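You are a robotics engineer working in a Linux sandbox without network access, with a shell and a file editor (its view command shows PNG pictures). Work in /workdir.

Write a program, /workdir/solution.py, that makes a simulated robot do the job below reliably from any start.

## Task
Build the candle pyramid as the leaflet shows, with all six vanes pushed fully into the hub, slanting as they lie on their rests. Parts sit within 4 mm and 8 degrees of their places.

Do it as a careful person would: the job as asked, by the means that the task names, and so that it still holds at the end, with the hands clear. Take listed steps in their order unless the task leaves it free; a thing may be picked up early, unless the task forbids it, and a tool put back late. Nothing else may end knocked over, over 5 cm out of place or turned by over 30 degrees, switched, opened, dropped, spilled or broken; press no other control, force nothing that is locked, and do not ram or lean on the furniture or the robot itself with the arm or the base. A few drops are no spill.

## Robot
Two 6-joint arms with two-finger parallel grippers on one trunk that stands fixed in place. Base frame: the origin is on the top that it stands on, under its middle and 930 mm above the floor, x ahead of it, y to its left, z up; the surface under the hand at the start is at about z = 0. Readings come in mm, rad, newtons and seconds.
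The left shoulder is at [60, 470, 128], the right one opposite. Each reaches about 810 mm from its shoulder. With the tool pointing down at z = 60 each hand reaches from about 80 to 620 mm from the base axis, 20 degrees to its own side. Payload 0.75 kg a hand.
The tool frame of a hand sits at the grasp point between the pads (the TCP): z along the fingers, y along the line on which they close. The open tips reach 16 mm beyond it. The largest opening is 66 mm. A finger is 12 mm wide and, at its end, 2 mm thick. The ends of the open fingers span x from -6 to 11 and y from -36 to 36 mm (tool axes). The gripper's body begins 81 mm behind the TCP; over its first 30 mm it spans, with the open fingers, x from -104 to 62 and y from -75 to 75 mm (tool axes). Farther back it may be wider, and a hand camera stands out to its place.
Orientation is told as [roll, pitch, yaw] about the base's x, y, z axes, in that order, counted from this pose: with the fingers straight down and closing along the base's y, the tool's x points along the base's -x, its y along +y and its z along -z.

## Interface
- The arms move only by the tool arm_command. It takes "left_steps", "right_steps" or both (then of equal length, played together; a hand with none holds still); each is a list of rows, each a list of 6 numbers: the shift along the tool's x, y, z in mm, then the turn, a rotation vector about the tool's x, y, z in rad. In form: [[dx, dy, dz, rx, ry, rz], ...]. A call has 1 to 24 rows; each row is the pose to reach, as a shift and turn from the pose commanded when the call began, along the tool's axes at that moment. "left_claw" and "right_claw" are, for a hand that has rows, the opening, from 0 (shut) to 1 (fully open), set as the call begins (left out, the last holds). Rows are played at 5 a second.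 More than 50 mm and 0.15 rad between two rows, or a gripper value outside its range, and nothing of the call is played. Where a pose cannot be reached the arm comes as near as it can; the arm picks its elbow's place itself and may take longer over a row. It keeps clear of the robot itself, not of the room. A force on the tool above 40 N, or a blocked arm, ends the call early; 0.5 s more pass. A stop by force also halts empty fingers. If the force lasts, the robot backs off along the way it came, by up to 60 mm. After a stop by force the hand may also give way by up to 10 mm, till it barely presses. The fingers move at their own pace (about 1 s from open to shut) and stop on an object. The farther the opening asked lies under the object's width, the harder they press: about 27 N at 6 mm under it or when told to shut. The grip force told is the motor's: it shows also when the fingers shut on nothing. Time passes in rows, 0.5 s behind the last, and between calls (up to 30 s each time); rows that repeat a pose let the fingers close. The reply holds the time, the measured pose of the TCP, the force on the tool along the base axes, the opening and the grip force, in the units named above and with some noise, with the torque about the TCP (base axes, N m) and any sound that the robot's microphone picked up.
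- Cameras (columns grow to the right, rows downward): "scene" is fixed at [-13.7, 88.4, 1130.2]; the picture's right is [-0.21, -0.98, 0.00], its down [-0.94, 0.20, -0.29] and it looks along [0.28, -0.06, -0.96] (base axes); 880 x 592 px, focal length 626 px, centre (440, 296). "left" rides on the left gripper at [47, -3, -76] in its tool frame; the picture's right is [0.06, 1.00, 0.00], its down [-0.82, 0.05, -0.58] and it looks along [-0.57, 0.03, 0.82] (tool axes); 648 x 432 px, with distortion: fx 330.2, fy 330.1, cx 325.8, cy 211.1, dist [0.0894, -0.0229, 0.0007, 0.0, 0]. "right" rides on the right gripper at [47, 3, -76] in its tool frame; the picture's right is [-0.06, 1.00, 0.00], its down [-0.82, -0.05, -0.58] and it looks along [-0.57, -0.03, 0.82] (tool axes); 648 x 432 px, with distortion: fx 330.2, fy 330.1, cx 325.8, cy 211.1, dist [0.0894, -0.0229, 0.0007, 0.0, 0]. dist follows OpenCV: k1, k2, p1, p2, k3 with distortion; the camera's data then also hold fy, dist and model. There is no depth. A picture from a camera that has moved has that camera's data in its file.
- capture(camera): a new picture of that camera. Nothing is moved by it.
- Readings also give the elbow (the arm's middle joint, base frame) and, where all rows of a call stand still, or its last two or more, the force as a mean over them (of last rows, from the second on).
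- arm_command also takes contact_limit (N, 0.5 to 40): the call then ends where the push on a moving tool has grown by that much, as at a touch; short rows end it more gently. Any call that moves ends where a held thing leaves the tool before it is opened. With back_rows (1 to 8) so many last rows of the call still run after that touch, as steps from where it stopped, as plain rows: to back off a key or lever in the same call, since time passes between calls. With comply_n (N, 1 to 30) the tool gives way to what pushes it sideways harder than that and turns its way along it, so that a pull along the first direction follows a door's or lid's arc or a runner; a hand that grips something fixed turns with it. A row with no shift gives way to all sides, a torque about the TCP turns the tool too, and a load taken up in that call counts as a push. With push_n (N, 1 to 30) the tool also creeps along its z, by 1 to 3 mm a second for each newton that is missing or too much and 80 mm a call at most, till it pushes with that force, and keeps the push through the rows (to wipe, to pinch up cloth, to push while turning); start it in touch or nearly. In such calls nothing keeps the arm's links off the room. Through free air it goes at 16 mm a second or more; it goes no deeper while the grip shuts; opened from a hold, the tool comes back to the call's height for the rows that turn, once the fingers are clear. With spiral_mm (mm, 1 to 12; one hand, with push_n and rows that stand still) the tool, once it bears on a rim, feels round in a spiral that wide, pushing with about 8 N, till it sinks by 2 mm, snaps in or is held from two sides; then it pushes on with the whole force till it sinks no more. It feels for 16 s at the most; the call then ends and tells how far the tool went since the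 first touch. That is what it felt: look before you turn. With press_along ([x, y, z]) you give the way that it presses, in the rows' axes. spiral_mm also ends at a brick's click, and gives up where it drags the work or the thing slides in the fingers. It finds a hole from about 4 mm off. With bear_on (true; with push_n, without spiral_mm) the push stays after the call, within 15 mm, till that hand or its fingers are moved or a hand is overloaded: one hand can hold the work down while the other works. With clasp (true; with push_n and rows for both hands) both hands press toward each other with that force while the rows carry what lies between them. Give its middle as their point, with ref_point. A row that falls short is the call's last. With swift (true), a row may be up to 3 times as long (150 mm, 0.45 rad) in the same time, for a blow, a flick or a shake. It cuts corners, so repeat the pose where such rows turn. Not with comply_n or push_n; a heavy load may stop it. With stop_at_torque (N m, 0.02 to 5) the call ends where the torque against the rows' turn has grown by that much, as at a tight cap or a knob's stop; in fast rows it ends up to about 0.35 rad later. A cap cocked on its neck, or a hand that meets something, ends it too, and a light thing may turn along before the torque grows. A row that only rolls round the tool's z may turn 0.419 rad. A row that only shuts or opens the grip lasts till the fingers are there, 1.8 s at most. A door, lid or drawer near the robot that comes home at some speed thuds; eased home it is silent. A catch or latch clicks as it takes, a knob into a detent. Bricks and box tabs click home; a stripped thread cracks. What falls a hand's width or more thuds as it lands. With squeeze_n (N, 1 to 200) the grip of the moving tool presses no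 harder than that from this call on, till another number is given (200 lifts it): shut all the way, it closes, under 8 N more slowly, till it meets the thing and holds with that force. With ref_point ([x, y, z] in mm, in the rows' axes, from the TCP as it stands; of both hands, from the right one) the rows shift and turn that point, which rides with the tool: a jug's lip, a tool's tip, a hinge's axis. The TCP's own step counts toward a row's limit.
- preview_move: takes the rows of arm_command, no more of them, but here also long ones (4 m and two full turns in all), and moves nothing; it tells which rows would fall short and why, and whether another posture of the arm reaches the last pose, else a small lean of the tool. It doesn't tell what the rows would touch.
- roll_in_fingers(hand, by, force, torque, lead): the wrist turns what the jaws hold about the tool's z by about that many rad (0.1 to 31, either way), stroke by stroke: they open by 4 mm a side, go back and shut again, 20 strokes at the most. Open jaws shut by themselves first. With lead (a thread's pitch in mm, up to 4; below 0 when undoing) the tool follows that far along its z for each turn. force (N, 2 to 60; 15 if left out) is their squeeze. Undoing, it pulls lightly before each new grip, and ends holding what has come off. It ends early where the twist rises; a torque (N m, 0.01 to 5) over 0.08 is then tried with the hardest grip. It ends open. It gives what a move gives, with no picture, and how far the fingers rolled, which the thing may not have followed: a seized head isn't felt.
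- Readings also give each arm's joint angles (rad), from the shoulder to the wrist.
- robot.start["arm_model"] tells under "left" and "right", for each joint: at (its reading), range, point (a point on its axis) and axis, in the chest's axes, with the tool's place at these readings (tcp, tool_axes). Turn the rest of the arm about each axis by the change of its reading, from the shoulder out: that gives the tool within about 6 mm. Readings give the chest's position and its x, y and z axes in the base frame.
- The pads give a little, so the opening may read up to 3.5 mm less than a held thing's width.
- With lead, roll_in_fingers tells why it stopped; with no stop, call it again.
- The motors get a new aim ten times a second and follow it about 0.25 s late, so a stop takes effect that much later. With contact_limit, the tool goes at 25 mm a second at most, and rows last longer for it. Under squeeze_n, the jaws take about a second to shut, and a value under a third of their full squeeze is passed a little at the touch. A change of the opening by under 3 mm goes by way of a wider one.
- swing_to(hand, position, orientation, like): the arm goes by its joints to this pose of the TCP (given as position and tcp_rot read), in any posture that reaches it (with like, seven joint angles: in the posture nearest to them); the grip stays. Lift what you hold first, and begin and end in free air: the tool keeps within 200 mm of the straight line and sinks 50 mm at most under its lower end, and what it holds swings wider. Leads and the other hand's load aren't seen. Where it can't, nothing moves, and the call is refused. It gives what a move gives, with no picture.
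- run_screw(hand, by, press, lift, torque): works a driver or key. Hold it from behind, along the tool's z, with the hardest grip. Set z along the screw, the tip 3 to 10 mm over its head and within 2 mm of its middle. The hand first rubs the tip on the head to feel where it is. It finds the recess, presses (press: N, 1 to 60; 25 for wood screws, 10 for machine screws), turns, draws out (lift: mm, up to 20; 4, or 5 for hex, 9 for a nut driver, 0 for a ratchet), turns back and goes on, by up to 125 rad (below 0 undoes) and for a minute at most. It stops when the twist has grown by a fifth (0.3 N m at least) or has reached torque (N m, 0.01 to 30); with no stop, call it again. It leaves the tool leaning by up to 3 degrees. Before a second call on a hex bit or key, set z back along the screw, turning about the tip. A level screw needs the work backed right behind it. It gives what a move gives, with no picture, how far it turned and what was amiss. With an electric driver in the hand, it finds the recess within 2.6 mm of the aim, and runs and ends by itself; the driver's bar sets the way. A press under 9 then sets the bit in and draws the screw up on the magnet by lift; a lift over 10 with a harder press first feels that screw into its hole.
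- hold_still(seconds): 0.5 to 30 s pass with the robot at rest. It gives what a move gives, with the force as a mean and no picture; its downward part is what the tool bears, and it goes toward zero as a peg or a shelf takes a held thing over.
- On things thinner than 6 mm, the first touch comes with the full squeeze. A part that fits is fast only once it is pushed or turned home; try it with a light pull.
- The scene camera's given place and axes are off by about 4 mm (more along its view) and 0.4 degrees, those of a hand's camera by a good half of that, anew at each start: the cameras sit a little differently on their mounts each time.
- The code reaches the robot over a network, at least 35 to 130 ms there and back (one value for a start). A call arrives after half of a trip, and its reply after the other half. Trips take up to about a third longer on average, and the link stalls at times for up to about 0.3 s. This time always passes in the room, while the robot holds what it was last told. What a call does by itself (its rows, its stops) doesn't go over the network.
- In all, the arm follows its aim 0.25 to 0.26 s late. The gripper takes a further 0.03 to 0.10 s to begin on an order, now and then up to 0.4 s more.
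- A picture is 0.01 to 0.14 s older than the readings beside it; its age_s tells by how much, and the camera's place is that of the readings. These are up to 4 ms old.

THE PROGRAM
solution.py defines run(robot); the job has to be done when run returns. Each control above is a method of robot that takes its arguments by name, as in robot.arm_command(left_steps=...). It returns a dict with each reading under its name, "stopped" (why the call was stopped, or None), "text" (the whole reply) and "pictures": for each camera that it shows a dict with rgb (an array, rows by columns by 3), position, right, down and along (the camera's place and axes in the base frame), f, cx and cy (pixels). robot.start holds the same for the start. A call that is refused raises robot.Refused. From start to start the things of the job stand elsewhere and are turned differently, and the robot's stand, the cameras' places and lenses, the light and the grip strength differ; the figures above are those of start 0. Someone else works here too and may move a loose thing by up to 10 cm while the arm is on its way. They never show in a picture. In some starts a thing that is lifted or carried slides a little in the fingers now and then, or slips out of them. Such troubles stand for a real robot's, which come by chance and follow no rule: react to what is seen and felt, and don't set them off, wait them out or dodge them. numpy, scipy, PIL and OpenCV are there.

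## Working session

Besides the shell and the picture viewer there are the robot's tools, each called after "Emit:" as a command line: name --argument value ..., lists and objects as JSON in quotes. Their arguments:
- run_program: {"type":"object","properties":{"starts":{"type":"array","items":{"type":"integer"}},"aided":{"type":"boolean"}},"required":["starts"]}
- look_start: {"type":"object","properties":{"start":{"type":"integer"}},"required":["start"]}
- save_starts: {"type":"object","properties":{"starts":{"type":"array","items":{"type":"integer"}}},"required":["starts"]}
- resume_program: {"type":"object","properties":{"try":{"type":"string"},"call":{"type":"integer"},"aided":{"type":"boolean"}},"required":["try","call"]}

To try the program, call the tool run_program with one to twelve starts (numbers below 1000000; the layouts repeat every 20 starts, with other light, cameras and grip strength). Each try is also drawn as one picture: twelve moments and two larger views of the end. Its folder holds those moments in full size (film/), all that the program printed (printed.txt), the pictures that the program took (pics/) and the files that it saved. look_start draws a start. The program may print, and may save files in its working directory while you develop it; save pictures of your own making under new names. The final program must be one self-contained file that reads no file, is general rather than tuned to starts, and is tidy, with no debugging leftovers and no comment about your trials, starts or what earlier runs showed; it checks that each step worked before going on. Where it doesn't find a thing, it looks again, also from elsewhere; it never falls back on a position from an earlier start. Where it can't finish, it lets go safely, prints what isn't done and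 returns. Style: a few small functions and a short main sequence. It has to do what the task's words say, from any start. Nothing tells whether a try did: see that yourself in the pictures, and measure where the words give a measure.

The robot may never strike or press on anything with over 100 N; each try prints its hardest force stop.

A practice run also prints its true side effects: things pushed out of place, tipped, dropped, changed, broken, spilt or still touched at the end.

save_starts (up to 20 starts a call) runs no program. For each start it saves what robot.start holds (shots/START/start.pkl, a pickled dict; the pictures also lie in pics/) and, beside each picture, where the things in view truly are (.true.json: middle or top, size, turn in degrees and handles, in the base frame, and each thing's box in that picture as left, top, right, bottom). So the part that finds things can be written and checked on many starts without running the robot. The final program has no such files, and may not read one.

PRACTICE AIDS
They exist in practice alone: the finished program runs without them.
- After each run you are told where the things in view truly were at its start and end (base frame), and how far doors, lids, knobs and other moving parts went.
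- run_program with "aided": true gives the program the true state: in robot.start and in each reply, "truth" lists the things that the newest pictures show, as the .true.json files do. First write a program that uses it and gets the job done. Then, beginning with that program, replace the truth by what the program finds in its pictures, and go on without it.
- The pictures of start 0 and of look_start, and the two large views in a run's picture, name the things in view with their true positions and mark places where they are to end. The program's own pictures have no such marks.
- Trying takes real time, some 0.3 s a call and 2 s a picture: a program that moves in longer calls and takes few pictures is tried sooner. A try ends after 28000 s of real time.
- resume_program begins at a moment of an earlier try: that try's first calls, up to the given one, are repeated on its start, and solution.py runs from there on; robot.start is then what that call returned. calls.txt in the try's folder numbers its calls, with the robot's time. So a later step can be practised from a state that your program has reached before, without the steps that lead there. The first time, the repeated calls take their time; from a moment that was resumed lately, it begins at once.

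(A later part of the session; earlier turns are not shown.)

```bash
cd /workdir; cat src/g_bench.py src/h_plan.py
```

```text
# ---------------------------------------------------------------- the bench: what stands where, and looking at it

class Bench:
    def __init__(self, robot):
        self.robot = robot
        self.stand = Frame(pose([-330, 0, 0]), stand_shape())
        self.room, self.lamp, self.mat, self.racks, self.base = (
            Frame(pose(), shape()) for shape in (room_shape, lamp_shape, mat_shape, racks_shape, base_shape))
        self.turntable, self.hub, self.cross = Part(TURNTABLE), Part(HUB), Part(CROSS, CROSS_REST)
        self.singers = [Part(SINGER) for _ in SINGER_HOLES]
        self.pillars = [Part(PILLAR, T) for T in PILLAR_RACK]
        self.vanes = [Part(VANE, T) for T in VANE_RESTS]
        self.parts = [self.turntable, self.hub, *self.singers, *self.pillars, self.cross, *self.vanes]
        self.left, self.right = self.arms = [Arm(robot, name, self.stand) for name in ('left', 'right')]
        self.scene_error = pose()

    def other(self, arm):
        return self.right if arm is self.left else self.left

    def things(self):
        return [self.lamp, self.room, self.stand, *self.landmarks()] + [p for p in self.parts if p.found]

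    def bodies(self):
        """What hides things in a picture."""
        return self.things()[1:] + self.left.bodies + self.right.bodies

    def obstacles(self, arm):
        return [b for b in self.things() if arm.hand not in b.chain()] + self.other(arm).bodies

    def riders(self, part):
        """The part and all that is fitted to it."""
        return [p for p in [self.base, *self.parts] if part in p.chain()]

    def landmarks(self):
        return [self.mat, self.racks, self.base]


def scene_view(bench, picture=None):
    picture = picture or bench.robot.capture(camera='scene')['pictures']['scene']
    return View(picture, camera_pose(picture) @ bench.scene_error, bench.stand, bench.bodies())


def hand_view(bench, arm):
    picture = bench.robot.capture(camera=arm.name)['pictures'][arm.name]
    arm.take_reading(camera_pose(picture) @ inv(arm.nominal_camera))
    return View(picture, arm.camera.T, arm.hand, bench.bodies())


def find_mat(bench):
    """Find where the robot stands to the mat, from the scene camera."""
    view = scene_view(bench)
    marks = bench.landmarks() + [p for p in bench.parts if p.found]
    view.bodies = [bench.room, *marks]
    rough = Fit([view], marks, {bench.stand: spread([60, 60, 0], [0, 0, 1.5])})
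    rough.sweep()
    rough.sweep(0.25)
    for arm in bench.arms:
        arm.show()
    view.bodies = bench.bodies()
    fit = Fit([view], marks, {bench.stand: spread([10, 10, 0], [0, 0, 0.7]), view: spread([3, 3, 6], 0.4)}).refine()
    bench.scene_error = bench.scene_error @ inv(fit.prior[1]) @ view.T
    for arm in bench.arms:
        arm.show()
    if fit.support(*marks)[0] < 0.5:
        raise Failed('the mat was not found')


def calibrate_camera(robot, arm):
    """Find how the hand's camera sits on its mount from the open fingers in its pictures."""
    arm.grip(FULL_OPENING)
    reading = arm.tool_reading(robot.hold_still(seconds=2))
    pictures = [robot.capture(camera=arm.name)['pictures'][arm.name], robot.start['pictures'][arm.name]]
    arm.nominal_camera = inv(reading) @ camera_pose(pictures[0])
    fingers = [Frame(f.T, f.shape) for f in arm.fingers]
    arm.camera.T = arm.nominal_camera
    fit = Fit([View(p, pose(), arm.camera, fingers) for p in pictures], fingers,
              {arm.camera: spread([1.5, 1.5, 2.5], 0.2)})
    fit.sweep()
    fit.refine()


def fit_roughly(views, subjects, frame, root):
    fit = Fit(views, subjects, {frame: root})
    if fit.sweep() > 3:
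        fit.sweep(0.5)
    fit.refine((6, 3))


def look(bench, arms, doubts=None, earlier=()):
    """Take a picture with each of these hands, and fit the hands, the base and the doubted parts to them."""
    views, doubts = [hand_view(bench, arm) for arm in arms], doubts or {}
    roots = {arm.hand: np.linalg.cholesky(arm.doubt()[1]) for arm in arms}
    fit = Fit(views + list(earlier), bench.landmarks() + list(doubts),
              {**roots, bench.base: spread([0.4, 0.4, 0], [0, 0, 0.2]), **doubts})
    marks = bench.landmarks() + [p for p in bench.parts if p.sure and p not in doubts and p.parent is None]
    for arm, view in zip(arms, views):
        fit_roughly([view], marks, arm.hand, 1.5 * roots[arm.hand])
    for part, root in doubts.items():
        fit_roughly(fit.views, bench.riders(part), part, root)
    fit.refine((3, 2))
    seen = [(arm, arm.hand.T, fit.doubt(arm.hand)) for arm in arms]
    for view in views:
        view.freeze([b for arm in bench.arms for b in arm.bodies])
    for arm, T, covariance in seen:
        arm.learn(T, covariance)
    return fit


def peek(bench, doubts):
    """Fit the doubted parts alone to a picture from each hand, for when the whole pyramid may be leaning."""
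    views = [hand_view(bench, arm) for arm in bench.arms]
    fit = Fit(views, list(doubts), doubts)
    for part, root in doubts.items():
        fit_roughly(views, bench.riders(part), part, root)
    return fit.refine((3, 2))


def borne_out(fit, part):
    share, count = fit.support(part)
    return share > 0.45 and count > 12


def find_holes(bench, views):
    """Turn the turntable about its shaft till its free holes lie on the dark spots of its disc."""
    turntable, angles = bench.turntable, rad(np.arange(-180, 180, 2))
    ring = np.array([0 * X] + [6.8 * level(k * np.pi / 3) for k in range(6)])
    points = apply(turntable.world(), np.array([rot(a * Z) @ SINGER_HOLES[0] + ring for a in angles]))
    darkness = np.zeros(len(angles))
    for view in views:
        pixels, away = view.project(points), points[:, 0] - view.eye()
        light = np.log(lookup(view.rgb, pixels)[..., 1] + 5)
        fixed = [b for b in view.bodies if b not in bench.singers or not b.fitted]
        clear = cast(fixed, view.eye(), unit(away))[0] > np.linalg.norm(away, axis=1) - 5
        darkness += np.clip(light[:, 1:].min(1) - light[:, 0], 0, 0.6) * (clear & view.inside(pixels).all(1))
    holes = free_seats(turntable, [pose(hole) for hole in SINGER_HOLES], bench.singers)
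    scores = sum(np.roll(darkness, -round(deg(heading(T[:3, 3])) / 2)) for T in holes) - 0.05 * abs(angles)
    turntable.T = turntable.T @ turn(angles[np.argmax(scores)] * Z)
    Fit(views, [turntable], {turntable: turntable.spread(0.3, [0.3, 0.3, 3])}).refine((5, 3, 2))
    return scores.max() > 0.2


def free_seats(holder, seats, parts):
    """The seats on a holder that none of the fitted parts has taken."""
    return [T for T in seats
            if all(norm(apply(holder.world() @ T, p.kind.middle) - p.middle()) > 35 for p in parts if p.fitted)]


def identify(bench, views, part):
    """Fit the part to the patch of its colour in the last view; True if the pictures bear that out."""
    for view in views:
        view.bodies = [b for b in view.bodies if b is not part] + [part]
    tried, results = [], []
    for score, _, T in recognise(views[-1], part):
        if len(tried) < 5 and all(differ(part.kind, T, other) for other in tried):
            tried.append(T)
            part.T = T
            fit = Fit(views, [part], {part: part.spread(4, 9)})
            fit.sweep(budget=3000)
            fit.sweep(0.5, 1000)
            share, count = fit.refine((6, 3, 2)).support(part)
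            results.append((share * share * count * score * borne_out(fit, part), part.T))
    best, part.T = max(results + [(0, part.T)], key=lambda r: r[0])
    part.found = part.sure = best > 0
    return part.sure


def differ(kind, A, B):
    turned = angle_between(A[:3, 2], B[:3, 2]) if kind.round else deg(norm(offset(A, B)[3:]))
    return turned > 15 or norm(apply(A, kind.middle) - apply(B, kind.middle)) > kind.radius / 2


def spot_lost(bench, view):
    """Give a rough place to each lost part that shows in the view."""
    for part in bench.parts:
        found = [] if part.found else recognise(view, part)
        if found:
            part.T, part.found, part.sure = found[0][2], True, False
            view.bodies.append(part)


# ---------------------------------------------------------------- planning moves

def strain(q):
    """A cost for joints near their limits, a stretched elbow or a straight wrist; infinite out of reach."""
    near = np.clip(1 - np.minimum(q - LOWEST, HIGHEST - q) / [0.3, 0.3, 0.8, 0.3, 0.5, 0.3], 0, 1)
    return np.where(within_limits(q), np.sum(near ** 2 * [2, 2, 3, 2, 2, 2], -1) + 0.1 * q[..., 3] ** 2, np.inf)


def travel(a, b):
    return np.max(abs(a - b) * [2, 2, 2, 1, 1, 1], -1)


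def cheapest(costs, extra, tries=400):
    """The index with the least cost plus extra(index), and that sum; `extra` is slow and never negative."""
    best, least = None, np.inf
    for k in np.argsort(costs)[:tries]:
        if not costs[k] < least - 0.05:
            break
        total = costs[k] + extra(k)
        if total < least:
            best, least = k, total
    return best, least


def gap_at(bench, arm, q, limit=25.0):
    """How near the arm and its load come to anything at these joints."""
    arm.show(q)
    obstacles = bench.obstacles(arm)
    gap = clearance(arm.bodies[:4] + [b for b in [arm.held] if b], obstacles, limit)
    arm.show()
    return gap


def crowding(bench, arm, poses, width):
    """A cost for how near the hand comes to things at these tool poses; infinite if it cannot be there."""
    fingers, body = 6.0, 25.0
    obstacles = [b for b in bench.things() if b not in (bench.mat, bench.room, arm.held)]
    for q in arm.joints_for(np.array(poses)):
        if not within_limits(q):
            body = 0
            break
        arm.show(q, width)
        fingers = clearance(arm.fingers, obstacles, fingers)
        body = clearance(arm.bodies[2:4], obstacles + [bench.mat, bench.room], body)
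        if fingers < 1 or body < 6 or clearance(arm.fingers, [bench.mat, bench.room], 1) < 0.7:
            body = 0
            break
    arm.show()
    return np.inf if body < 6 else 3 * (1 - fingers / 6) ** 2 + 2 * (1 - body / 25) ** 2


def backed(T, distance):
    return T @ pose(-distance * Z)


def exits(arm, q):
    """Joint positions above and behind the tool's pose at q, and with the arm drawn in."""
    T = arm.tool(q)
    poses = [shifted(backed(T, back), up * Z) for back in (0, 50, 110) for up in (0, 45, 100, 170, 250)]
    found = arm.joints_for(np.array(poses[1:]))
    drawn = [[q[0], *rad(pair), *wrist] for pair in ((-35, 118), (-10, 103), (12, 78))
             for wrist in (q[3:], [0, rad(180 - sum(pair) - 10), q[5]])]
    return [*found[within_limits(found)], *drawn]


def route(bench, arm, goal):
    """Joint positions that lead to the goal joints high and clear of everything, or None."""
    nodes = np.array([arm.q, goal, *exits(arm, arm.q), *exits(arm, goal)])
    ends = np.array([arm.tool(q)[:3, 3] for q in nodes[:2]])
    gaps = np.array([gap_at(bench, arm, q) * 0.6 - 0.5 for q in nodes[:2]])

    def free(q):
        away = arm.tool(q)[:3, 3] - ends
        aside = np.linalg.norm(away[:, :2], axis=1)
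        need = min(15, *(gaps + 0.08 * np.linalg.norm(away, axis=1)))
        high = ends[0, 2] + away[0, 2] > min(130, *(ends[:, 2] - 25 + 0.5 * aside))
        return high and gap_at(bench, arm, q, need + 1) > need

    @functools.cache
    def passable(i, j):
        path = subdivide(nodes[i], nodes[j], 22.0)[::-1]
        return all(free(path[k]) for k in np.argsort(np.arange(len(path)) * 0.618034 % 1))

    costs = np.linalg.norm((nodes[:, None] - nodes) * [2, 2, 2, 1, 1, 0.5], axis=2) + 0.1
    while True:
        before = dijkstra(costs, indices=1, return_predecessors=True)[1]
        legs, i = [], 0
        while before[i] >= 0:
            legs.append((i, before[i]))
            i = before[i]
        blocked = next((leg for leg in legs if not passable(*leg)), None)
        if blocked is None:
            return [q for i, j in legs for q in subdivide(nodes[i], nodes[j], 42.0)] or None
        costs[blocked] = costs[blocked[::-1]] = np.inf


def go(bench, arm, T, make_way=True):
    """Take the tool to a pose by a clear way."""
    goal, other = arm.reach(T), bench.other(arm)
    path = route(bench, arm, goal) if clearance(ghost(arm, T), other.bodies, 30) > 20 or not make_way else None
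    if path is None and make_way and not other.held:
        park(bench, other)
        path = route(bench, arm, goal)
    if path is None:
        raise Failed(f'no clear way for the {arm.name} arm')
    arm.follow(path, 48.0)


def park(bench, arm):
    go(bench, arm, arm.tool(PARKED), False)


def viewpoint(bench, arm, points, distance, dip, azimuth=None, across=None, avoid=(), shun=()):
    """A tool pose from which the hand's camera sees the points past `avoid`, and that keeps out of `shun`."""
    target = np.mean(points, 0)
    options = np.array(list(itertools.product(range(-180, 180, 15), range(10, 90, 10), (1, 1.25, 1.55, 1.9))), float)
    options[:, 2] *= distance
    poses = []
    for turned, down, far in options:
        R = tool_axes(turned, 55 - down)
        poses.append(pose(target - R @ apply(arm.camera.T, far * Z), R))
    q = arm.joints_for(np.array(poses))
    costs = strain(q) + ((options[:, 1] - dip) / 25) ** 2 + 2.5 * (options[:, 2] / distance - 1) + 0.2 * travel(q, arm.q)
    if azimuth is not None:
        costs += 2 - 2 * np.cos(rad(options[:, 0]) - azimuth)
    if across is not None:
        costs += 1.5 * np.cos(rad(options[:, 0]) - across) ** 2

    def hindrance(k):
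        arm.show(q[k])
        obstacles = [b for b in bench.things() if b is not bench.other(arm).held] + list(avoid)
        eye, gap = apply(arm.hand.T, arm.camera.T[:3, 3]), clearance(arm.bodies[:4], obstacles + list(shun), 45)
        arm.show()
        hidden = cast(obstacles, eye, unit(points - eye))[0] < np.linalg.norm(points - eye, axis=1) - 12
        return np.inf if gap < 22 else (1 - gap / 45) + 6 * hidden.mean()

    best, _ = cheapest(costs, hindrance)
    if best is None:
        raise Failed(f'no place from which the {arm.name} hand can look')
    return poses[best]


def ghost(arm, T, width=None):
    """Copies of the arm's bodies as they would stand at a tool pose."""
    arm.show(arm.joints_for(T), width)
    bodies = [Frame(b.world(), b.shape) for b in arm.bodies]
    arm.show()
    return bodies


class Place:
    """Where a part is to go: its seats on a holder (any will do) and the way in, in the part's axes.

    A tight fit is entered at a slant, sliding across the hole along the seat's `slides` (in the holder's axes).
    """

    def __init__(self, holder, seats, depth, way=-Z, costs=0.0, slides=0.0):
        self.holder, self.seats, self.depth, self.way, self.costs = holder, np.array(seats), depth, way, costs
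        self.slides = np.broadcast_to(slides, (len(seats), 3))

    @property
    def poses(self):
        return self.holder.world() @ self.seats

    def short_of(self, k, distance):
        """The part's pose this far short of a seat."""
        return self.holder.world() @ self.seats[k] @ pose(-self.way * distance)

    def lead(self, k, distance):
        """The part's pose on its way in, with its tip this far in front of the hole."""
        T, slide = self.short_of(k, self.depth + distance), self.holder.world()[:3, :3] @ self.slides[k]
        slant = rot(rad(5) * np.cross(slide, T[:3, :3] @ self.way))
        return pose(T[:3, 3] - slide * (1.3 * distance + 3), slant @ T[:3, :3])


def turned_about(T, count):
    return [T @ turn(2 * np.pi * k / count * Z) for k in range(count)]


def choose_place(bench, arm, part, grip, place, start, known):
    """The cheapest of a place's poses for a part held with this grip (the tool's pose on the part)."""
    def crowded(k):
        T = place.poses[k] @ grip
        key = (T.round(1) + 0.0).tobytes()
        if key not in known:
            high = place.lead(k, 32) @ grip
            known[key] = crowding(bench, arm, [T, high, backed(T, 45)], part.kind.width + 12)
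        return known[key]

    q = arm.joints_for(place.poses @ grip)
    return cheapest(strain(q) + place.costs + 0.4 * travel(q, start), crowded, 24)


def choose_grasp(bench, arm, part, place):
    """The cheapest grasp with which the arm can both take the part and put it in its place."""
    grasps, known = part.kind.grasps, {}
    q = arm.joints_for(part.world() @ grasps)
    at_place = (strain(arm.joints_for(place.poses @ grasps[:, None])) + place.costs).min(1)
    upward = (part.world() @ grasps)[:, 2, 2] > -0.35
    costs = strain(q) + part.kind.grasp_costs + at_place + np.where(upward, np.inf, 0)

    def rest(k):
        T = part.world() @ grasps[k]
        cost = crowding(bench, arm, [T, backed(T, 25), backed(T, 55), shifted(T, 35 * Z)], part.kind.width + 14)
        if cost < np.inf:
            part.found = False
            cost += choose_place(bench, arm, part, grasps[k], place, q[k], known)[1] - at_place[k]
            part.found = True
        return cost

    best, cost = cheapest(costs, rest)
    return (None if best is None else grasps[best]), cost
```

```bash
cd /workdir; cat src/i_hands.py src/j_job.py
```

```text
# ---------------------------------------------------------------- finding a part and taking it

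SURVEY = ((0, 150, 350, 60, 60), (60, 200, 300, 55, 0), (0, 80, 280, 40, 80), (-60, 220, 300, 60, 130),
          (30, 260, 300, 75, 50))           # x, y, distance, dip and azimuth of views of the left half


def look_around(bench, arm, views, done=lambda: False):
    """Look over the arm's half of the table and note the lost parts that show."""
    for x, y, distance, dip, azimuth in views:
        if not done():
            points = np.array([[x, y * arm.side, 30.0]])
            go(bench, arm, viewpoint(bench, arm, points, distance, dip, rad(-arm.side * azimuth)))
            spot_lost(bench, look(bench, [arm]).views[0])
    park(bench, arm)


def search(bench, part):
    """Look for a lost part with the scene camera, then with each hand."""
    for arm in bench.arms:
        park(bench, arm)
    spot_lost(bench, scene_view(bench))
    for arm in bench.arms:
        if not part.found:
            look_around(bench, arm, SURVEY, lambda: part.found)
    if not part.found:
        raise Failed(f'the {part.kind.name} was not found')


def examine(bench, part):
    """Look at a roughly known part from close by, and from a second side if need be; returns the views."""
    arm, views, azimuth = bench.left if part.middle()[1] > 60 else bench.right, [], None
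    for dip in (60, 50):
        points = part.middle() + np.array([0 * Z, 12 * X, -12 * X, 12 * Y, -12 * Y])
        go(bench, arm, viewpoint(bench, arm, points, 140 + 1.6 * part.kind.radius, dip, across=azimuth))
        views += look(bench, [arm]).views
        azimuth = heading(views[-1].world()[:3, 2])
        if identify(bench, views, part):
            return views
        part.found = True
    part.lose()
    raise Failed(f'the {part.kind.name} is not where it was seen')


def close_in(arm, T):
    """Take the open fingers to a grasp, making up for what the arm falls short by."""
    nudge = np.zeros(3)
    for back, tolerance in ((14, 0), (0, 1.8), (0, 2.2), (0, 0)):
        arm.move(shifted(backed(T, back), nudge), 8.0)
        miss = apply(arm.tool(), PAD) - apply(backed(T, back), PAD)
        if norm(miss) < tolerance:
            break
        nudge -= 0.7 * miss


def take_hold(bench, arm, part, grip, views=()):
    """Shut the fingers on a part, after a last look that it is still there."""
    go(bench, arm, backed(part.world() @ grip, 55))
    part.sure = False
    if not borne_out(look(bench, [arm], {part: part.spread(2.5, 4)}, views), part):
        raise Failed(f'the {part.kind.name} is not as it was seen')
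    arm.grip(part.kind.width + 14)
    close_in(arm, part.world() @ grip)
    arm.grip(0)
    width = arm.width
    if abs(width + 1.3 - part.kind.width) > 3.5:
        let_go(arm, part)
        raise Failed(f'the fingers shut to {width:.1f} mm on the {part.kind.name}')
    part.ride(arm.hand)
    part.T[1, 3] -= apply(part.T, apply(grip, PAD))[1]
    arm.held, part.fitted = part, False


def pick(bench, part, place, arms):
    """Find the part and lift it with the hand that can best put it in its place; returns that arm."""
    if not part.found:
        search(bench, part)
    views = [] if part.sure else examine(bench, part)
    grip, cost, arm = min((choose_grasp(bench, arm, part, place) + (arm,) for arm in arms), key=lambda c: c[1])
    if grip is None:
        raise Failed(f'no grasp for the {part.kind.name}')
    take_hold(bench, arm, part, grip, views)
    up = part.world()[:3, 2] if part.world()[2, 2] > 0.85 else Z
    arm.move(shifted(arm.tool(), 18 * up + 17 * Z), 12.0)
    return arm


def let_go(arm, part):
    """Ease the arm, open the fingers and draw them back."""
    arm.ease()
    if arm.held:
        part.ride(None)
    arm.held = None
    arm.grip(part.kind.width + 12)
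    arm.move(backed(arm.tool(), 45), 20.0)
    arm.grip(FULL_OPENING)


# ---------------------------------------------------------------- putting a part in

HOME = 1.0          # a part counts as home when it is seen to be no more than this short of its seat


class Insertion:
    """One hand puts its part in a place while the other hand's camera watches from the side."""

    def __init__(self, bench, arm, place):
        self.bench, self.arm, self.watcher, self.part, self.place = bench, arm, bench.other(arm), arm.held, place
        self.seat, _ = choose_place(bench, arm, self.part, inv(self.part.T), place, arm.q, {})
        if self.seat is None:
            raise Failed(f'no way to put the {self.part.kind.name} in')
        self.nudge = np.zeros(3)

    def tool_for(self, T):
        return shifted(T, self.nudge) @ inv(self.part.T)

    def shortfall(self):
        """How far the part is short of its seat, and how far off the seat's axis."""
        off = offset(self.place.poses[self.seat], self.part.world())[:3]
        short = -off @ self.place.way
        return short, norm(off + short * self.place.way)

    def watch(self, later=()):
        """Bring the other hand to where it sees the hole and is in nobody's way."""
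        arm, place = self.arm, self.place
        home = self.tool_for(place.poses[self.seat])
        poses = (home, backed(home, 45), self.tool_for(place.lead(self.seat, 35)))
        ghosts = [[b for T in group for b in ghost(arm, T, self.part.kind.width + 12)] for group in (poses, later)]
        points = np.array([place.short_of(self.seat, place.depth + distance)[:3, 3] for distance in (1, 10, 25, 40)])
        rotor = [Frame(pose(), rotor_shape(), self.bench.base)] if self.part.kind is VANE else []
        go(self.bench, self.watcher, viewpoint(self.bench, self.watcher, points, 190, 35, across=heading(home[:3, 2]),
                                               avoid=arm.bodies + ghosts[0], shun=ghosts[1] + rotor))

    def doubts(self, shift, tilt, sway):
        part, holder = self.part, self.place.holder
        doubts = {part: part.spread(shift, tilt, apply(inv(part.T), PAD) if self.arm.held else None)}
        if isinstance(holder, Part):
            doubts[holder] = holder.spread(sway, [1.5, 1.5, 5])
        return doubts

    def measure(self, shift, tilt):
        """See how the part sits in the fingers, and how its holder stands."""
        for widen in (1, 3):
            before = self.part.T
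            fit = look(self.bench, [self.arm, self.watcher], self.doubts(shift * widen, tilt * widen, 0.8))
            if self.place.holder is self.bench.turntable:
                find_holes(self.bench, fit.views)
            if borne_out(fit, self.part):
                return
            self.part.T = before
        raise Failed(f'the {self.part.kind.name} was not seen in the fingers')

    def depth_check(self):
        """See how far the part is short of its seat while it presses on its holder, which may give way."""
        holder, rest = self.place.holder, self.place.holder.T
        doubts = self.doubts(0.8, 1.5, 3.0)
        fit = peek(self.bench, doubts)
        short, aside = self.shortfall()
        holder.T = rest @ turn(offset(rest, holder.T)[5] * Z)
        return short if aside < 3.5 and all(borne_out(fit, b) for b in doubts) else np.inf

    def run_in(self, distance):
        """Run up to this distance from the hole; in free air, learn from the miss."""
        goal = self.place.lead(self.seat, distance)
        self.arm.run_up(self.tool_for(goal), unit(goal[:3, 3] - self.place.lead(self.seat, distance + 1)[:3, 3]))
        if distance > 0:
            self.nudge -= 0.7 * (self.part.world()[:3, 3] - goal[:3, 3])

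    def line_up(self):
        go(self.bench, self.arm, self.tool_for(self.place.lead(self.seat, 32)))
        self.run_in(12)
        self.measure(2, 4)

    def enter(self):
        """Stroke the tip into the hole; returns how far the part is then short of its seat, or infinity."""
        self.run_in(4)
        self.measure(0.7, 1.5)
        self.run_in(-3.5)
        short = self.depth_check()
        return short if short < self.place.depth - 1.4 else np.inf

    def push_home(self, short):
        """Push on in steps, easing off where the part sticks; True once it is seen to be home."""
        stalls = 0
        while short < self.place.depth and stalls < 4:
            self.arm.move(self.tool_for(self.place.short_of(self.seat, max(short - 8, -2))), 3.0)
            before, short = short, self.depth_check()
            if short < HOME:
                return True
            if before - 1 < short < self.place.depth:
                stalls += 1
                self.arm.move(self.tool_for(self.place.short_of(self.seat, short + 1.5)), 3.0)
        return False

    def insert(self):
        for _ in range(5):
            if self.push_home(self.enter()):
                return
            self.arm.move(self.tool_for(self.place.short_of(self.seat, self.place.depth + 6)), 8.0)
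            self.measure(1.5, 3)
        raise Failed(f'the {self.part.kind.name} does not go into its hole')

    def release(self):
        """Let go, and see that the part stays in its seat."""
        part = self.part
        let_go(self.arm, part)
        seen = borne_out(look(self.bench, [self.arm, self.watcher], self.doubts(1.5, 3, 1.0)), part)
        short, aside = self.shortfall()
        tilt = angle_between(part.world()[:3, :3] @ self.place.way, self.place.poses[self.seat][:3, :3] @ self.place.way)
        part.sure = seen
        if not seen or short > 2 * HOME or aside > 3 or tilt > 6:
            raise Failed(f'the {part.kind.name} did not stay in its seat')
        part.fitted = True
        part.ride(self.place.holder)


class VaneInsertion(Insertion):
    """Also turns the hub by the vane, so that the next socket faces the arm."""

    def swing_poses(self, angle):
        axis, start = self.bench.base.world(), self.tool_for(self.place.short_of(self.seat, 2))
        return [axis @ turn(a * Z) @ inv(axis) @ start for a in np.linspace(0, angle, 2 + int(abs(angle) / 0.06))]

    def swing(self, angle):
        self.arm.follow(self.arm.reach(self.swing_poses(angle)))
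        self.place.holder.T = turn(angle * Z) @ self.place.holder.T
        self.nudge = np.zeros(3)


# ---------------------------------------------------------------- the job

SOCKETS = [T @ pose([HUB_FLAT - SOCKET_DEPTH, 0, SOCKET_HEIGHT]) for T in turned_about(pose(), 6)]


def survey(bench):
    """Find the mat and the loose parts, and learn where the hands truly are."""
    find_mat(bench)
    for arm in bench.arms:
        park(bench, arm)
    find_mat(bench)
    spot_lost(bench, scene_view(bench))
    for arm in bench.arms:
        calibrate_camera(bench.robot, arm)
        look_around(bench, arm, SURVEY)


def turn_to_face(bench, direction):
    """The turn of the hub that brings a direction round to where the right arm puts vanes in best."""
    shoulder = (bench.stand.T @ bench.right.shoulder)[:3, 3] - bench.base.T[:3, 3]
    return wrap(heading(shoulder) - rad(8) - heading(direction))


def place_for(bench, part):
    base, turntable, hub = bench.base, bench.turntable, bench.hub
    if part.kind is TURNTABLE:
        return Place(base, turned_about(pose(SHAFT_FOOT * Z), 24), BEARING_TOP - SHAFT_FOOT)
    if part.kind is SINGER:
        holes = free_seats(turntable, [pose(hole - SINGER_PEG * Z) for hole in SINGER_HOLES], bench.singers)
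        seats = [T for hole in holes for T in turned_about(hole, 24)]
        return Place(turntable, seats, SINGER_PEG, slides=[-level(heading(T[:3, 3])) for T in seats])
    if part.kind is PILLAR:
        holes = free_seats(base, [pose(hole + PILLAR_FOOT * Z) for hole in PILLAR_HOLES], bench.pillars)
        return Place(base, turned_about(holes[0], 24), PILLAR_PEG)
    if part.kind is CROSS:
        seats = turned_about(pose(CROSS_FOOT * Z, rot(np.pi / 4 * Z)), 4)
        return Place(base, seats, SHAFT_FOOT + SHAFT_LENGTH - CROSS_FOOT)
    if part.kind is HUB:
        seats = turned_about(pose(HUB_FOOT * Z), 24)
        costs = [(wrap(turn_to_face(bench, T[:3, 0]), np.pi / 3) / 0.3) ** 2 for T in seats]
        return Place(base, seats, SHAFT_FOOT + SHAFT_LENGTH - HUB_FOOT, costs=np.array(costs))
    seats = free_seats(hub, SOCKETS, bench.vanes)
    costs = [(turn_to_face(bench, (hub.world() @ T)[:3, 0]) / 0.4) ** 2 for T in seats]
    return Place(hub, seats, SOCKET_DEPTH, -X, np.array(costs), -Z)


def put_in(bench, arm, place):
    job = Insertion(bench, arm, place)
    job.watch()
    job.line_up()
    job.insert()
    job.release()


def put_vane_in(bench, arm, place):
    job = VaneInsertion(bench, arm, place)
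    turns = [turn_to_face(bench, T[:3, 0]) for k, T in enumerate(place.poses) if k != job.seat]
    now = -turn_to_face(bench, place.poses[job.seat][:3, 0])
    angle = np.clip(min(turns, key=lambda a: abs(a - 0.2), default=0), rad(-50) - now, rad(68) - now)
    end = job.swing_poses(angle)[-1]
    job.watch([end, backed(end, 45)])
    job.line_up()
    job.insert()
    if abs(angle) > 0.2:
        job.swing(angle)
        if not job.push_home(4):
            job.insert()
    job.release()


def fit_part(bench, part):
    for attempt in range(4):
        try:
            arm = next((arm for arm in bench.arms if arm.held is part), None)
            if part.kind is SINGER and not arm:
                find_holes(bench, [scene_view(bench)] + look(bench, bench.arms).views)
            place = place_for(bench, part)
            arm = arm or pick(bench, part, place, [bench.right] if part.kind is VANE else bench.arms)
            return (put_vane_in if part.kind is VANE else put_in)(bench, arm, place)
        except Failed as problem:
            print(problem)
    raise Failed('gave up')


def build(bench):
    for part in [bench.turntable, *bench.singers, *bench.pillars, bench.cross, bench.hub, *bench.vanes]:
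        if not part.fitted:
            fit_part(bench, part)


def run(robot):
    bench = Bench(robot)
    survey(bench)
    build(bench)
    for arm in bench.arms:
        park(bench, arm)
```

```bash
cd /workdir; cat dev/debug.py dev/fake.py dev/mk.sh dev/state.py dev/brief.sh; cat dev/tools.py
```

```text
# ---- development hooks
LOG=dict(follow=[],calls=[]); NLOOK=[0]; NCALL=[0]; NOW=[0.]
def fmt(T): return '%s tilt%.1f yaw%.1f'%(T[:3,3].round(1),angle_between(T[:3,2],Z),deg(heading(T[:3,0])))
def desc(T): return 'az%.0f lean%.0f %s'%(deg(heading(T[:3,2])),angle_between(T[:3,2],-Z),'up' if T[2,0]>0 else 'dn')
class Spy:
    def __init__(s,r): s.r=r; s.start=r.start; s.Refused=r.Refused
    def __getattr__(s,n):
        def f(**k):
            NCALL[0]+=1
            r=getattr(s.r,n)(**k)
            if r.get('time'): NOW[0]=r['time']
            extra=[l for l in r['text'].split('\n') if l and not l.startswith(('time','left_','right_','chest','stops so far')) and 'joints allow a turn' not in l] if n!='capture' else []
            if r.get('stopped') or extra: print('  ! call',NCALL[0],n,r.get('stopped'),extra)
            return r
        return f
_look=look
def look(bench,arms,doubts=None,earlier=()):
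    t=time.process_time(); before=[a.tool() for a in arms]; P0={p:p.T.copy() for p in doubts or {}}
    NLOOK[0]+=1; pickle.dump(dict(state=get_state(bench),call=NCALL[0],arms=[a.name for a in arms],doubts=[(bench.parts.index(p),r) for p,r in (doubts or {}).items()]),open('K%03d.pkl'%NLOOK[0],'wb'))
    fit=_look(bench,arms,doubts,earlier)
    s=' look%d c%d t%.0f'%(NLOOK[0],NCALL[0],NOW[0])
    for a,T in zip(arms,before):
        o=offset(T,a.tool()); s+=' %s %.1fmm %.2fd'%(a.name[0],norm(o[:3]),deg(norm(o[3:])))
    s+=' marks %.2f/%d'%fit.support(*bench.landmarks())
    for p,T in P0.items():
        o=offset(T,p.T); s+=' | %s %.2f/%d d%.1f,%.1f %s'%(p.kind.name,*fit.support(p),norm(o[:3]),deg(norm(o[3:])),fmt(p.world()))
    print(s+' cpu%.1f'%(time.process_time()-t))
    ims=[draw(e) for e in fit.edges[:len(arms)]]
    cv2.imwrite('L%03d.jpg'%NLOOK[0],np.hstack(ims)[...,::-1],[1,90])
    return fit
_peek=peek; LAST=['']
def peek(bench,doubts):
    P0={p:p.world() for p in doubts}
    NLOOK[0]+=1; pickle.dump(dict(state=get_state(bench),call=NCALL[0],arms=['left','right'],doubts=[(bench.parts.index(p),r) for p,r in doubts.items()]),open('K%03d.pkl'%NLOOK[0],'wb'))
    fit=_peek(bench,doubts)
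    LAST[0]=' peek%d c%d t%.0f'%(NLOOK[0],NCALL[0],NOW[0])+''.join(' | %s %.2f/%d d%.1f,%.1f'%(p.kind.name,*fit.support(p),norm(offset(T,p.world())[:3]),deg(norm(offset(T,p.world())[3:]))) for p,T in P0.items())
    cv2.imwrite('L%03d.jpg'%NLOOK[0],np.hstack([draw(e) for e in fit.edges])[...,::-1],[1,90])
    return fit
_sf=Insertion.shortfall
def _shortfall(self):
    r=_sf(self); o=offset(self.place.poses[self.seat],self.part.world())
    print(LAST[0] or ' released','=> short %.1f aside %.1f'%r,'rot',deg(o[3:]).round(1)); LAST[0]=''; return r
Insertion.shortfall=_shortfall
_ri=Insertion.run_in
def _run_in(self,d):
    _ri(self,d); print('   run_in',d,'miss',(self.part.world()[:3,3]-self.place.lead(self.seat,d)[:3,3]).round(1))
Insertion.run_in=_run_in
_fh=find_holes
def find_holes(bench,views):
    y=deg(heading(bench.turntable.T[:3,0])); r=_fh(bench,views); y1=deg(heading(bench.turntable.T[:3,0]))
    if not r or abs(y1-y)>1: print('   holes',r,'%.1f -> %.1f'%(y,y1))
    return r
_follow=Arm.follow
def follow(self,path,*a,**k):
    q0=self.q; r=_follow(self,path,*a,**k)
    LOG['follow'].append((self.name,NOW[0],q0,np.array(path),self.aim,self.q,self.way.copy(),0,self.force,self.held.kind.name if self.held else None))
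    return r
Arm.follow=follow
_cg=choose_grasp
def choose_grasp(bench,arm,part,place):
    t=time.process_time(); g,c=_cg(bench,arm,part,place)
    print(' grasp',part.kind.name,arm.name,fmt(part.world()),None if g is None else desc(part.world()@g),'cost %.1f cpu%.1f'%(c,time.process_time()-t)); return g,c
_grip=Arm.grip
def grip(self,w,**k):
    _grip(self,w,**k)
    if w==0: print('  gripped',self.width)
Arm.grip=grip
_id=identify
def identify(bench,views,part):
    t=time.process_time(); r=_id(bench,views,part); print(' identify',part.kind.name,r,fmt(part.T),'cpu%.1f'%(time.process_time()-t)); return r
def save_state(bench,tag):
    pickle.dump(get_state(bench),open('S%04d.pkl'%NCALL[0],'wb')); print('== state',tag,'call',NCALL[0],'t%.0f'%NOW[0])
def load_state(bench,f):
    set_state(bench,pickle.load(open(f,'rb'))); NCALL[0]=int(f[-8:-4])
_fp=fit_part
def fit_part(bench,*a,**k):
    save_state(bench,'before '+[x for x in a if isinstance(x,Part)][0].kind.name); return _fp(bench,*a,**k)
_run=run
def run(robot):
    try:
        robot=Spy(robot)
        if not RESUME: return _run(robot)
        robot.start=dict(robot.start,pictures=pickle.load(open('/workdir/shots/0/start.pkl','rb'))['pictures'])
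        if 'left_position' not in robot.start: robot.start.update({k:v for k,v in robot.hold_still(seconds=.5).items() if k!='pictures'})
        bench=Bench(robot); load_state(bench,'/workdir/runs/'+RESUME); resumed(bench)
    finally: pickle.dump(LOG,open('log.pkl','wb'))
def resumed(bench):
    build(bench)
    for a in bench.arms: park(bench,a)
_route=route
def route(bench,arm,goal):
    t=time.process_time(); r=_route(bench,arm,goal); t=time.process_time()-t
    if t>1.5: print('  route cpu%.1f'%t)
    if r is None:
        print('no route',arm.name,deg(arm.q),deg(goal),[gap_at(bench,arm,q,20) for q in (arm.q,goal)])
    return r
"Dry run on a kinematic stand-in with pictures ray-cast from the model (catches coding slips)."
import sys,os
src=open('/workdir/solution.py').read(); exec(compile(src,'solution.py','exec'))
os.makedirs('/tmp/fake',exist_ok=True)
s=int(sys.argv[1]); st=pickle.load(open(f'/workdir/shots/{s}/start.pkl','rb'))
class Fake:
    class Refused(Exception): pass
    def __init__(f):
        f.start=st; f.b=b=Bench(f); b.stand.T=pose(-np.r_[BC[s],0]); f.t=0
        tr={}
        for c in ('scene','left','right'):
            for t in json.load(open(f'/workdir/shots/{s}/pics/000_{c}.true.json'))['things']: tr[t['name'],tuple(t['centre'])]=t
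        for name,ps in (('green turntable',[b.turntable]),('vane hub',[b.hub]),('carol singer',b.singers)):
            for p,t in zip(ps,[t for t in tr.values() if t['name']==name]):
                R=rot(rad(t['yaw'])*Z)@rot(rad(t['tilt'])*Y); p.T=pose(np.array(t['centre'])-np.r_[BC[s],0]-R@(sum(p.kind.shape.bounds)/2),R); p.found=True
        f.cmd={a.name:a.tool_reading(st) for a in b.arms}
        for a in b.arms: a.show()
    def reply(f):
        r=dict(stopped=None,text='',time=f.t)
        for a in f.b.arms:
            T=a.shoulder@links(a.q)[2]; n=a.name
            r.update({n+'_position':T[:3,3],n+'_tcp_rot':Rotation.from_matrix(T[:3,:3]@POINTING_DOWN).as_euler('xyz'),n+'_gripper_width':a.width,n+'_wrist_force':np.zeros(3),n+'_moment':np.zeros(3),n+'_gripper_force':0})
        return r
    def goto(f,a,T):
        q=joints(inv(a.shoulder)@T); sg,fr=sag_and_friction(a.q); sg,fr=sag_and_friction(q+sg); a.q=np.clip(a.q,q+sg-fr,q+sg+fr); a.show()
    def swing_to(f,hand,position,orientation):
        f.cmd[hand]=pose(position,Rotation.from_euler('xyz',orientation).as_matrix()@POINTING_DOWN); f.goto(getattr(f.b,hand),f.cmd[hand]); f.t+=1.2; return f.reply()
    def hold_still(f,seconds): f.t+=seconds; return f.reply()
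    def arm_command(f,**k):
        for a in f.b.arms:
            rows=k.get(a.name+'_steps')
            if not rows: continue
            T0=last=f.cmd[a.name]; assert len(rows)<=24; f.t+=.6+.2*len(rows)
            if a.name+'_claw' in k:
                w=k[a.name+'_claw']*66; f.t+=.6
                if a.held and w>a.width:
                    p=a.held; p.ride(None); a.held=None
                    if norm(p.T[:2,3])<90 and p.kind is not VANE: p.T[2,3]=dict(turntable=24.4,singer=38.8,pillar=21,cross=142,hub=166)[p.kind.name]
                    if p.kind is VANE: p.ride(f.b.hub)
                if w==0:
                    p=min([p for p in f.b.parts if p.found],key=lambda p:p.shape.gap(apply(inv(p.world())@a.hand.T,PAD)[None],50)); w=p.kind.width-1.5; a.held=p; p.ride(a.hand)
                a.width=w; a.show()
            for r in rows:
                T=T0@step(np.array(r)); o=offset(last,T); assert norm(o[:3])<=50 and norm(o[3:])<=.15,o; last=T; f.goto(a,T); f.touch(a)
            f.cmd[a.name]=T
        return f.reply()
    def touch(f,a):
        p=a.held
        if not p: return
        W=p.world()
        if p.kind is VANE:
            h=f.b.hub; r=np.hypot(*W[:2,3])
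            if r<21 and abs(W[2,3]-177)<5:
                h.T=turn(wrap(heading(W[:3,0])-heading(h.T[:3,0]),np.pi/3)*Z)@h.T
                if r<8.2: p.T=p.T@pose((8.2-r)*X)
        elif np.hypot(*W[:2,3])<90:
            z=dict(turntable=24.4,singer=38.8,pillar=21,cross=142,hub=166)[p.kind.name]
            if W[2,3]<z and W[2,2]>.9: p.T=p.T@pose((z-W[2,3])*Z)
    def capture(f,camera):
        p=dict(st['pictures'][camera])
        if camera!='scene':
            a=getattr(f.b,camera); T=a.shoulder@links(a.q)[2]@a.nominal_camera
            p.update(position=T[:3,3],right=T[:3,0],down=T[:3,1],along=T[:3,2])
        v=View(p,camera_pose(p),f.b.stand,f.b.bodies()); w,h=v.size
        px=np.mgrid[0:h:2,0:w:2].reshape(2,-1).T[:,::-1]+.5
        out=[v.expect(c) for c in np.array_split(px,8)]
        col=np.vstack([shade(o[1],o[2]) for o in out]).reshape(h//2,w//2,3)
        p['rgb']=cv2.resize(np.clip(col,0,255).astype('u1'),(w,h)); return dict(pictures={camera:p},text='')
os.chdir('/tmp/fake'); run(Fake())
#!/bin/sh
# mk.sh [resume-state] [extra file]: solution.py with development hooks
cd /workdir; (cat src/[a-y]_*.py dev/tools.py dev/state.py; echo "RESUME='$1'"; cat dev/debug.py $2) > solution.py; python3 -m py_compile solution.py
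def get_state(bench):
    idx=lambda p: None if p is None else 'base' if p is bench.base else ('hand' if p in [a.hand for a in bench.arms] else bench.parts.index(p))
    return dict(base=bench.base.T,stand=bench.stand.T,scene=bench.scene_error,parts=[dict({k:v for k,v in p.__dict__.items() if k not in ('shape','kind','parent')},parent=idx(p.parent)) for p in bench.parts],
      arms=[dict({k:getattr(a,k) for k in 'error covariance nominal_camera aim way q width'.split()},cam=a.camera.T,held=idx(a.held)) for a in bench.arms])
def set_state(bench,st):
    bench.base.T=st.get('base',pose()); bench.stand.T=st['stand']; bench.scene_error=st['scene']
    for p,x in zip(bench.parts,st['parts']):
        p.__dict__.update(x); p.parent=bench.parts[x['parent']] if isinstance(x['parent'],int) else bench.base if x['parent']=='base' else None
    for a,d in zip(bench.arms,st['arms']):
        d=dict(d); a.camera.T=d.pop('cam'); h=d.pop('held'); a.__dict__.update(d); a.show()
        if h is not None: a.held=bench.parts[h]; a.held.parent=a.hand
#!/bin/sh
# brief.sh RUN from to : compact log
sed -e 's/ cpu[0-9.]*//' -e 's/  */ /g' -e 's/\[ /[/g' -e 's/ \]/]/g' -e 's/ [lr] [0-9.]*mm [0-9.]*d//g' /workdir/runs/$1/printed.txt | grep -v -e 'close in' | sed -n "$2,$3p" | cut -c1-190
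import pickle,time,json,glob,os
np.set_printoptions(precision=2,suppress=True,linewidth=170)
BC={s:c for c,ss in {(360,-60):(0,7,18),(310,-10):(1,19),(310,40):(2,3,4,5,8,11,12,16,17),(360,-10):(6,9,10,13),(310,-60):(14,15)}.items() for s in ss}
def draw(e,scale=1,crop=None):
    im=e.view.rgb.astype('u1'); x0=y0=0
    if crop: x0,y0,x1,y1=crop; im=im[y0:y1,x0:x1]
    im=cv2.resize(im,None,fx=scale,fy=scale,interpolation=cv2.INTER_CUBIC)
    px=e.view.project(e.points()); good=(e.weight>.15)&(abs(e.misses())<1.1) if hasattr(e,'found') else np.ones(len(px),bool)
    for p,g_ in zip(px,good):
        q=(p-[x0,y0]+.5)*scale-.5
        if abs(q).max()<1e4: cv2.circle(im,(int(q[0]*16),int(q[1]*16)),14,(0,255,0) if g_ else (0,80,255),-1,cv2.LINE_AA,4)
    return im
def sheet(ims,out,cols=3):
    h=max(i.shape[0] for i in ims); w=max(i.shape[1] for i in ims)
    W=np.zeros((h*((len(ims)+cols-1)//cols),w*cols,3),'u1')
    for k,i in enumerate(ims): W[k//cols*h:k//cols*h+i.shape[0],k%cols*w:k%cols*w+i.shape[1]]=i
    cv2.imwrite(out,W[...,::-1])
def read_pose(r,h): return pose(r[h+'_position'],Rotation.from_euler('xyz',r[h+'_tcp_rot']).as_matrix()@POINTING_DOWN)
```

```bash
cd /workdir; export OMP_NUM_THREADS=1; cat > dev/lay.py <<'E'
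import json,pickle,numpy as np
BC={s:c for c,ss in {(360,-60):(0,7,18),(310,-10):(1,19),(310,40):(2,3,4,5,8,11,12,16,17),(360,-10):(6,9,10,13),(310,-60):(14,15)}.items() for s in ss}
for s in range(20):
    tr={}
    for c in ('scene','left','right'):
        for t in json.load(open(f'/workdir/shots/{s}/pics/000_{c}.true.json'))['things']: tr[t['name'],tuple(t['centre'])]=t
    o=f'{s:2d} {BC[s]} '
    for name in ('green turntable','vane hub','carol singer'):
        for t in tr.values():
            if t['name']==name: c=np.array(t['centre'])-np.r_[BC[s],0]; o+=f" | {name.split()[1][:3]} ({c[0]:.0f},{c[1]:.0f},{c[2]:.0f}) t{t['tilt']:.0f} y{t['yaw']:.0f}"
    print(o)
print(list(tr.values())[0])
E
python3 dev/lay.py; python3 -c "
import cv2,numpy as np
a=cv2.imread('shots/2/pics/000_scene.png');b=cv2.imread('shots/16/pics/000_scene.png');cv2.imwrite('/tmp/v.png',np.vstack([a,b]))"
```

```text
 0 (360, -60)  | tur (-191,202,77) t13 y110 | hub (116,-403,20) t0 y-11 | sin (136,-57,42) t0 y-167 | sin (-39,-405,30) t0 y-101 | sin (135,-344,42) t0 y-89
 1 (310, -10)  | tur (-178,242,84) t26 y13 | hub (133,-403,20) t0 y38 | sin (94,-145,42) t0 y-1 | sin (88,-202,42) t0 y38 | sin (89,-344,42) t0 y-170
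 2 (310, 40)  | tur (-191,155,79) t0 y88 | hub (-185,-348,20) t0 y-45 | sin (137,-424,10) t90 y-170 | sin (-147,-269,42) t0 y7 | sin (97,-195,42) t0 y147
 3 (310, 40)  | tur (-195,179,79) t0 y13 | hub (137,-406,20) t0 y15 | sin (-164,46,30) t0 y136 | sin (76,-168,22) t90 y86 | sin (134,-98,42) t0 y84
 4 (310, 40)  | tur (-166,204,84) t26 y168 | hub (132,-385,29) t27 y123 | sin (-178,-140,30) t0 y87 | sin (0,-425,30) t0 y-52 | sin (134,-98,42) t0 y-96
 5 (310, 40)  | tur (-199,104,77) t13 y3 | hub (121,-415,20) t0 y75 | sin (27,-404,30) t0 y-115 | sin (91,-231,42) t0 y87 | sin (135,-332,42) t0 y88
 6 (360, -10)  | tur (-214,103,77) t13 y134 | hub (108,-351,32) t0 y30 | sin (141,38,42) t0 y123 | sin (97,-143,42) t0 y80 | sin (-131,-68,42) t0 y-88
 7 (360, -60)  | tur (-70,205,94) t0 y-90 | hub (133,-416,20) t0 y-100 | sin (94,-165,42) t0 y60 | sin (186,-188,22) t90 y-90 | sin (105,-231,42) t0 y-139
 8 (310, 40)  | tur (-174,239,77) t13 y134 | hub (144,-391,27) t21 y-165 | sin (104,-201,42) t0 y109 | sin (-195,-318,10) t90 y92 | sin (73,-252,22) t90 y90
 9 (360, -10)  | tur (-164,218,79) t0 y-111 | hub (-171,-346,26) t18 y59 | sin (145,-14,42) t0 y-140 | sin (-147,-262,42) t0 y-26 | sin (130,-250,45) t0 y-90
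10 (360, -10)  | tur (-156,246,84) t25 y-90 | hub (130,-325,32) t0 y-90 | sin (-200,-158,30) t0 y-38 | sin (132,-417,10) t90 y0 | sin (-196,-367,10) t90 y92
11 (310, 40)  | tur (-165,209,84) t26 y124 | hub (-183,-363,20) t0 y-170 | sin (130,-130,45) t0 y-90 | sin (142,-83,42) t0 y15
12 (310, 40)  | tur (-174,210,77) t13 y-83 | hub (135,-414,20) t0 y167 | sin (105,-133,42) t0 y-173 | sin (142,-22,42) t0 y-122 | sin (134,-347,42) t0 y-6
13 (360, -10)  | tur (-204,231,77) t13 y116 | hub (130,-325,32) t0 y-90 | sin (148,25,42) t0 y16 | sin (146,-423,10) t90 y5 | sin (-140,-89,42) t0 y98
14 (310, -60)  | tur (-169,238,84) t26 y95 | hub (111,-408,20) t0 y41 | sin (186,-179,22) t90 y-90 | sin (-168,-141,30) t0 y10 | sin (186,-232,22) t90 y90
15 (310, -60)  | tur (-179,201,79) t0 y-7 | hub (-44,-418,20) t0 y-170 | sin (186,-228,22) t90 y-90 | sin (-142,-25,42) t0 y52 | sin (-194,-222,30) t0 y30
16 (310, 40)  | tur (-189,48,79) t0 y-8 | hub (75,-424,20) t0 y160 | sin (90,-293,42) t0 y32 | sin (89,-212,42) t0 y118 | sin (-81,-404,30) t0 y-30
17 (310, 40)  | tur (-70,205,94) t0 y-90 | hub (-177,-245,20) t0 y-20 | sin (132,-48,42) t0 y-49 | sin (-50,-424,30) t0 y-173 | sin (92,-252,42) t0 y157
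18 (360, -60)  | tur (-180,267,84) t25 y-82 | hub (-99,-417,20) t0 y-93 | sin (-173,-34,30) t0 y-14 | sin (97,-195,42) t0 y-120 | sin (70,-410,30) t0 y21
19 (310, -10)  | tur (-178,215,84) t26 y42 | hub (142,-411,20) t0 y-43 | sin (-199,58,10) t90 y94 | sin (106,-296,42) t0 y-13 | sin (6,-408,30) t0 y-140
{'name': 'green turntable', 'centre': [132.0, 205.0, 84.0], 'size': [112.0, 112.0, 157.0], 'yaw': 42.0, 'tilt': 26, 'foot_top_z': [-21.0, 188.0]}
```

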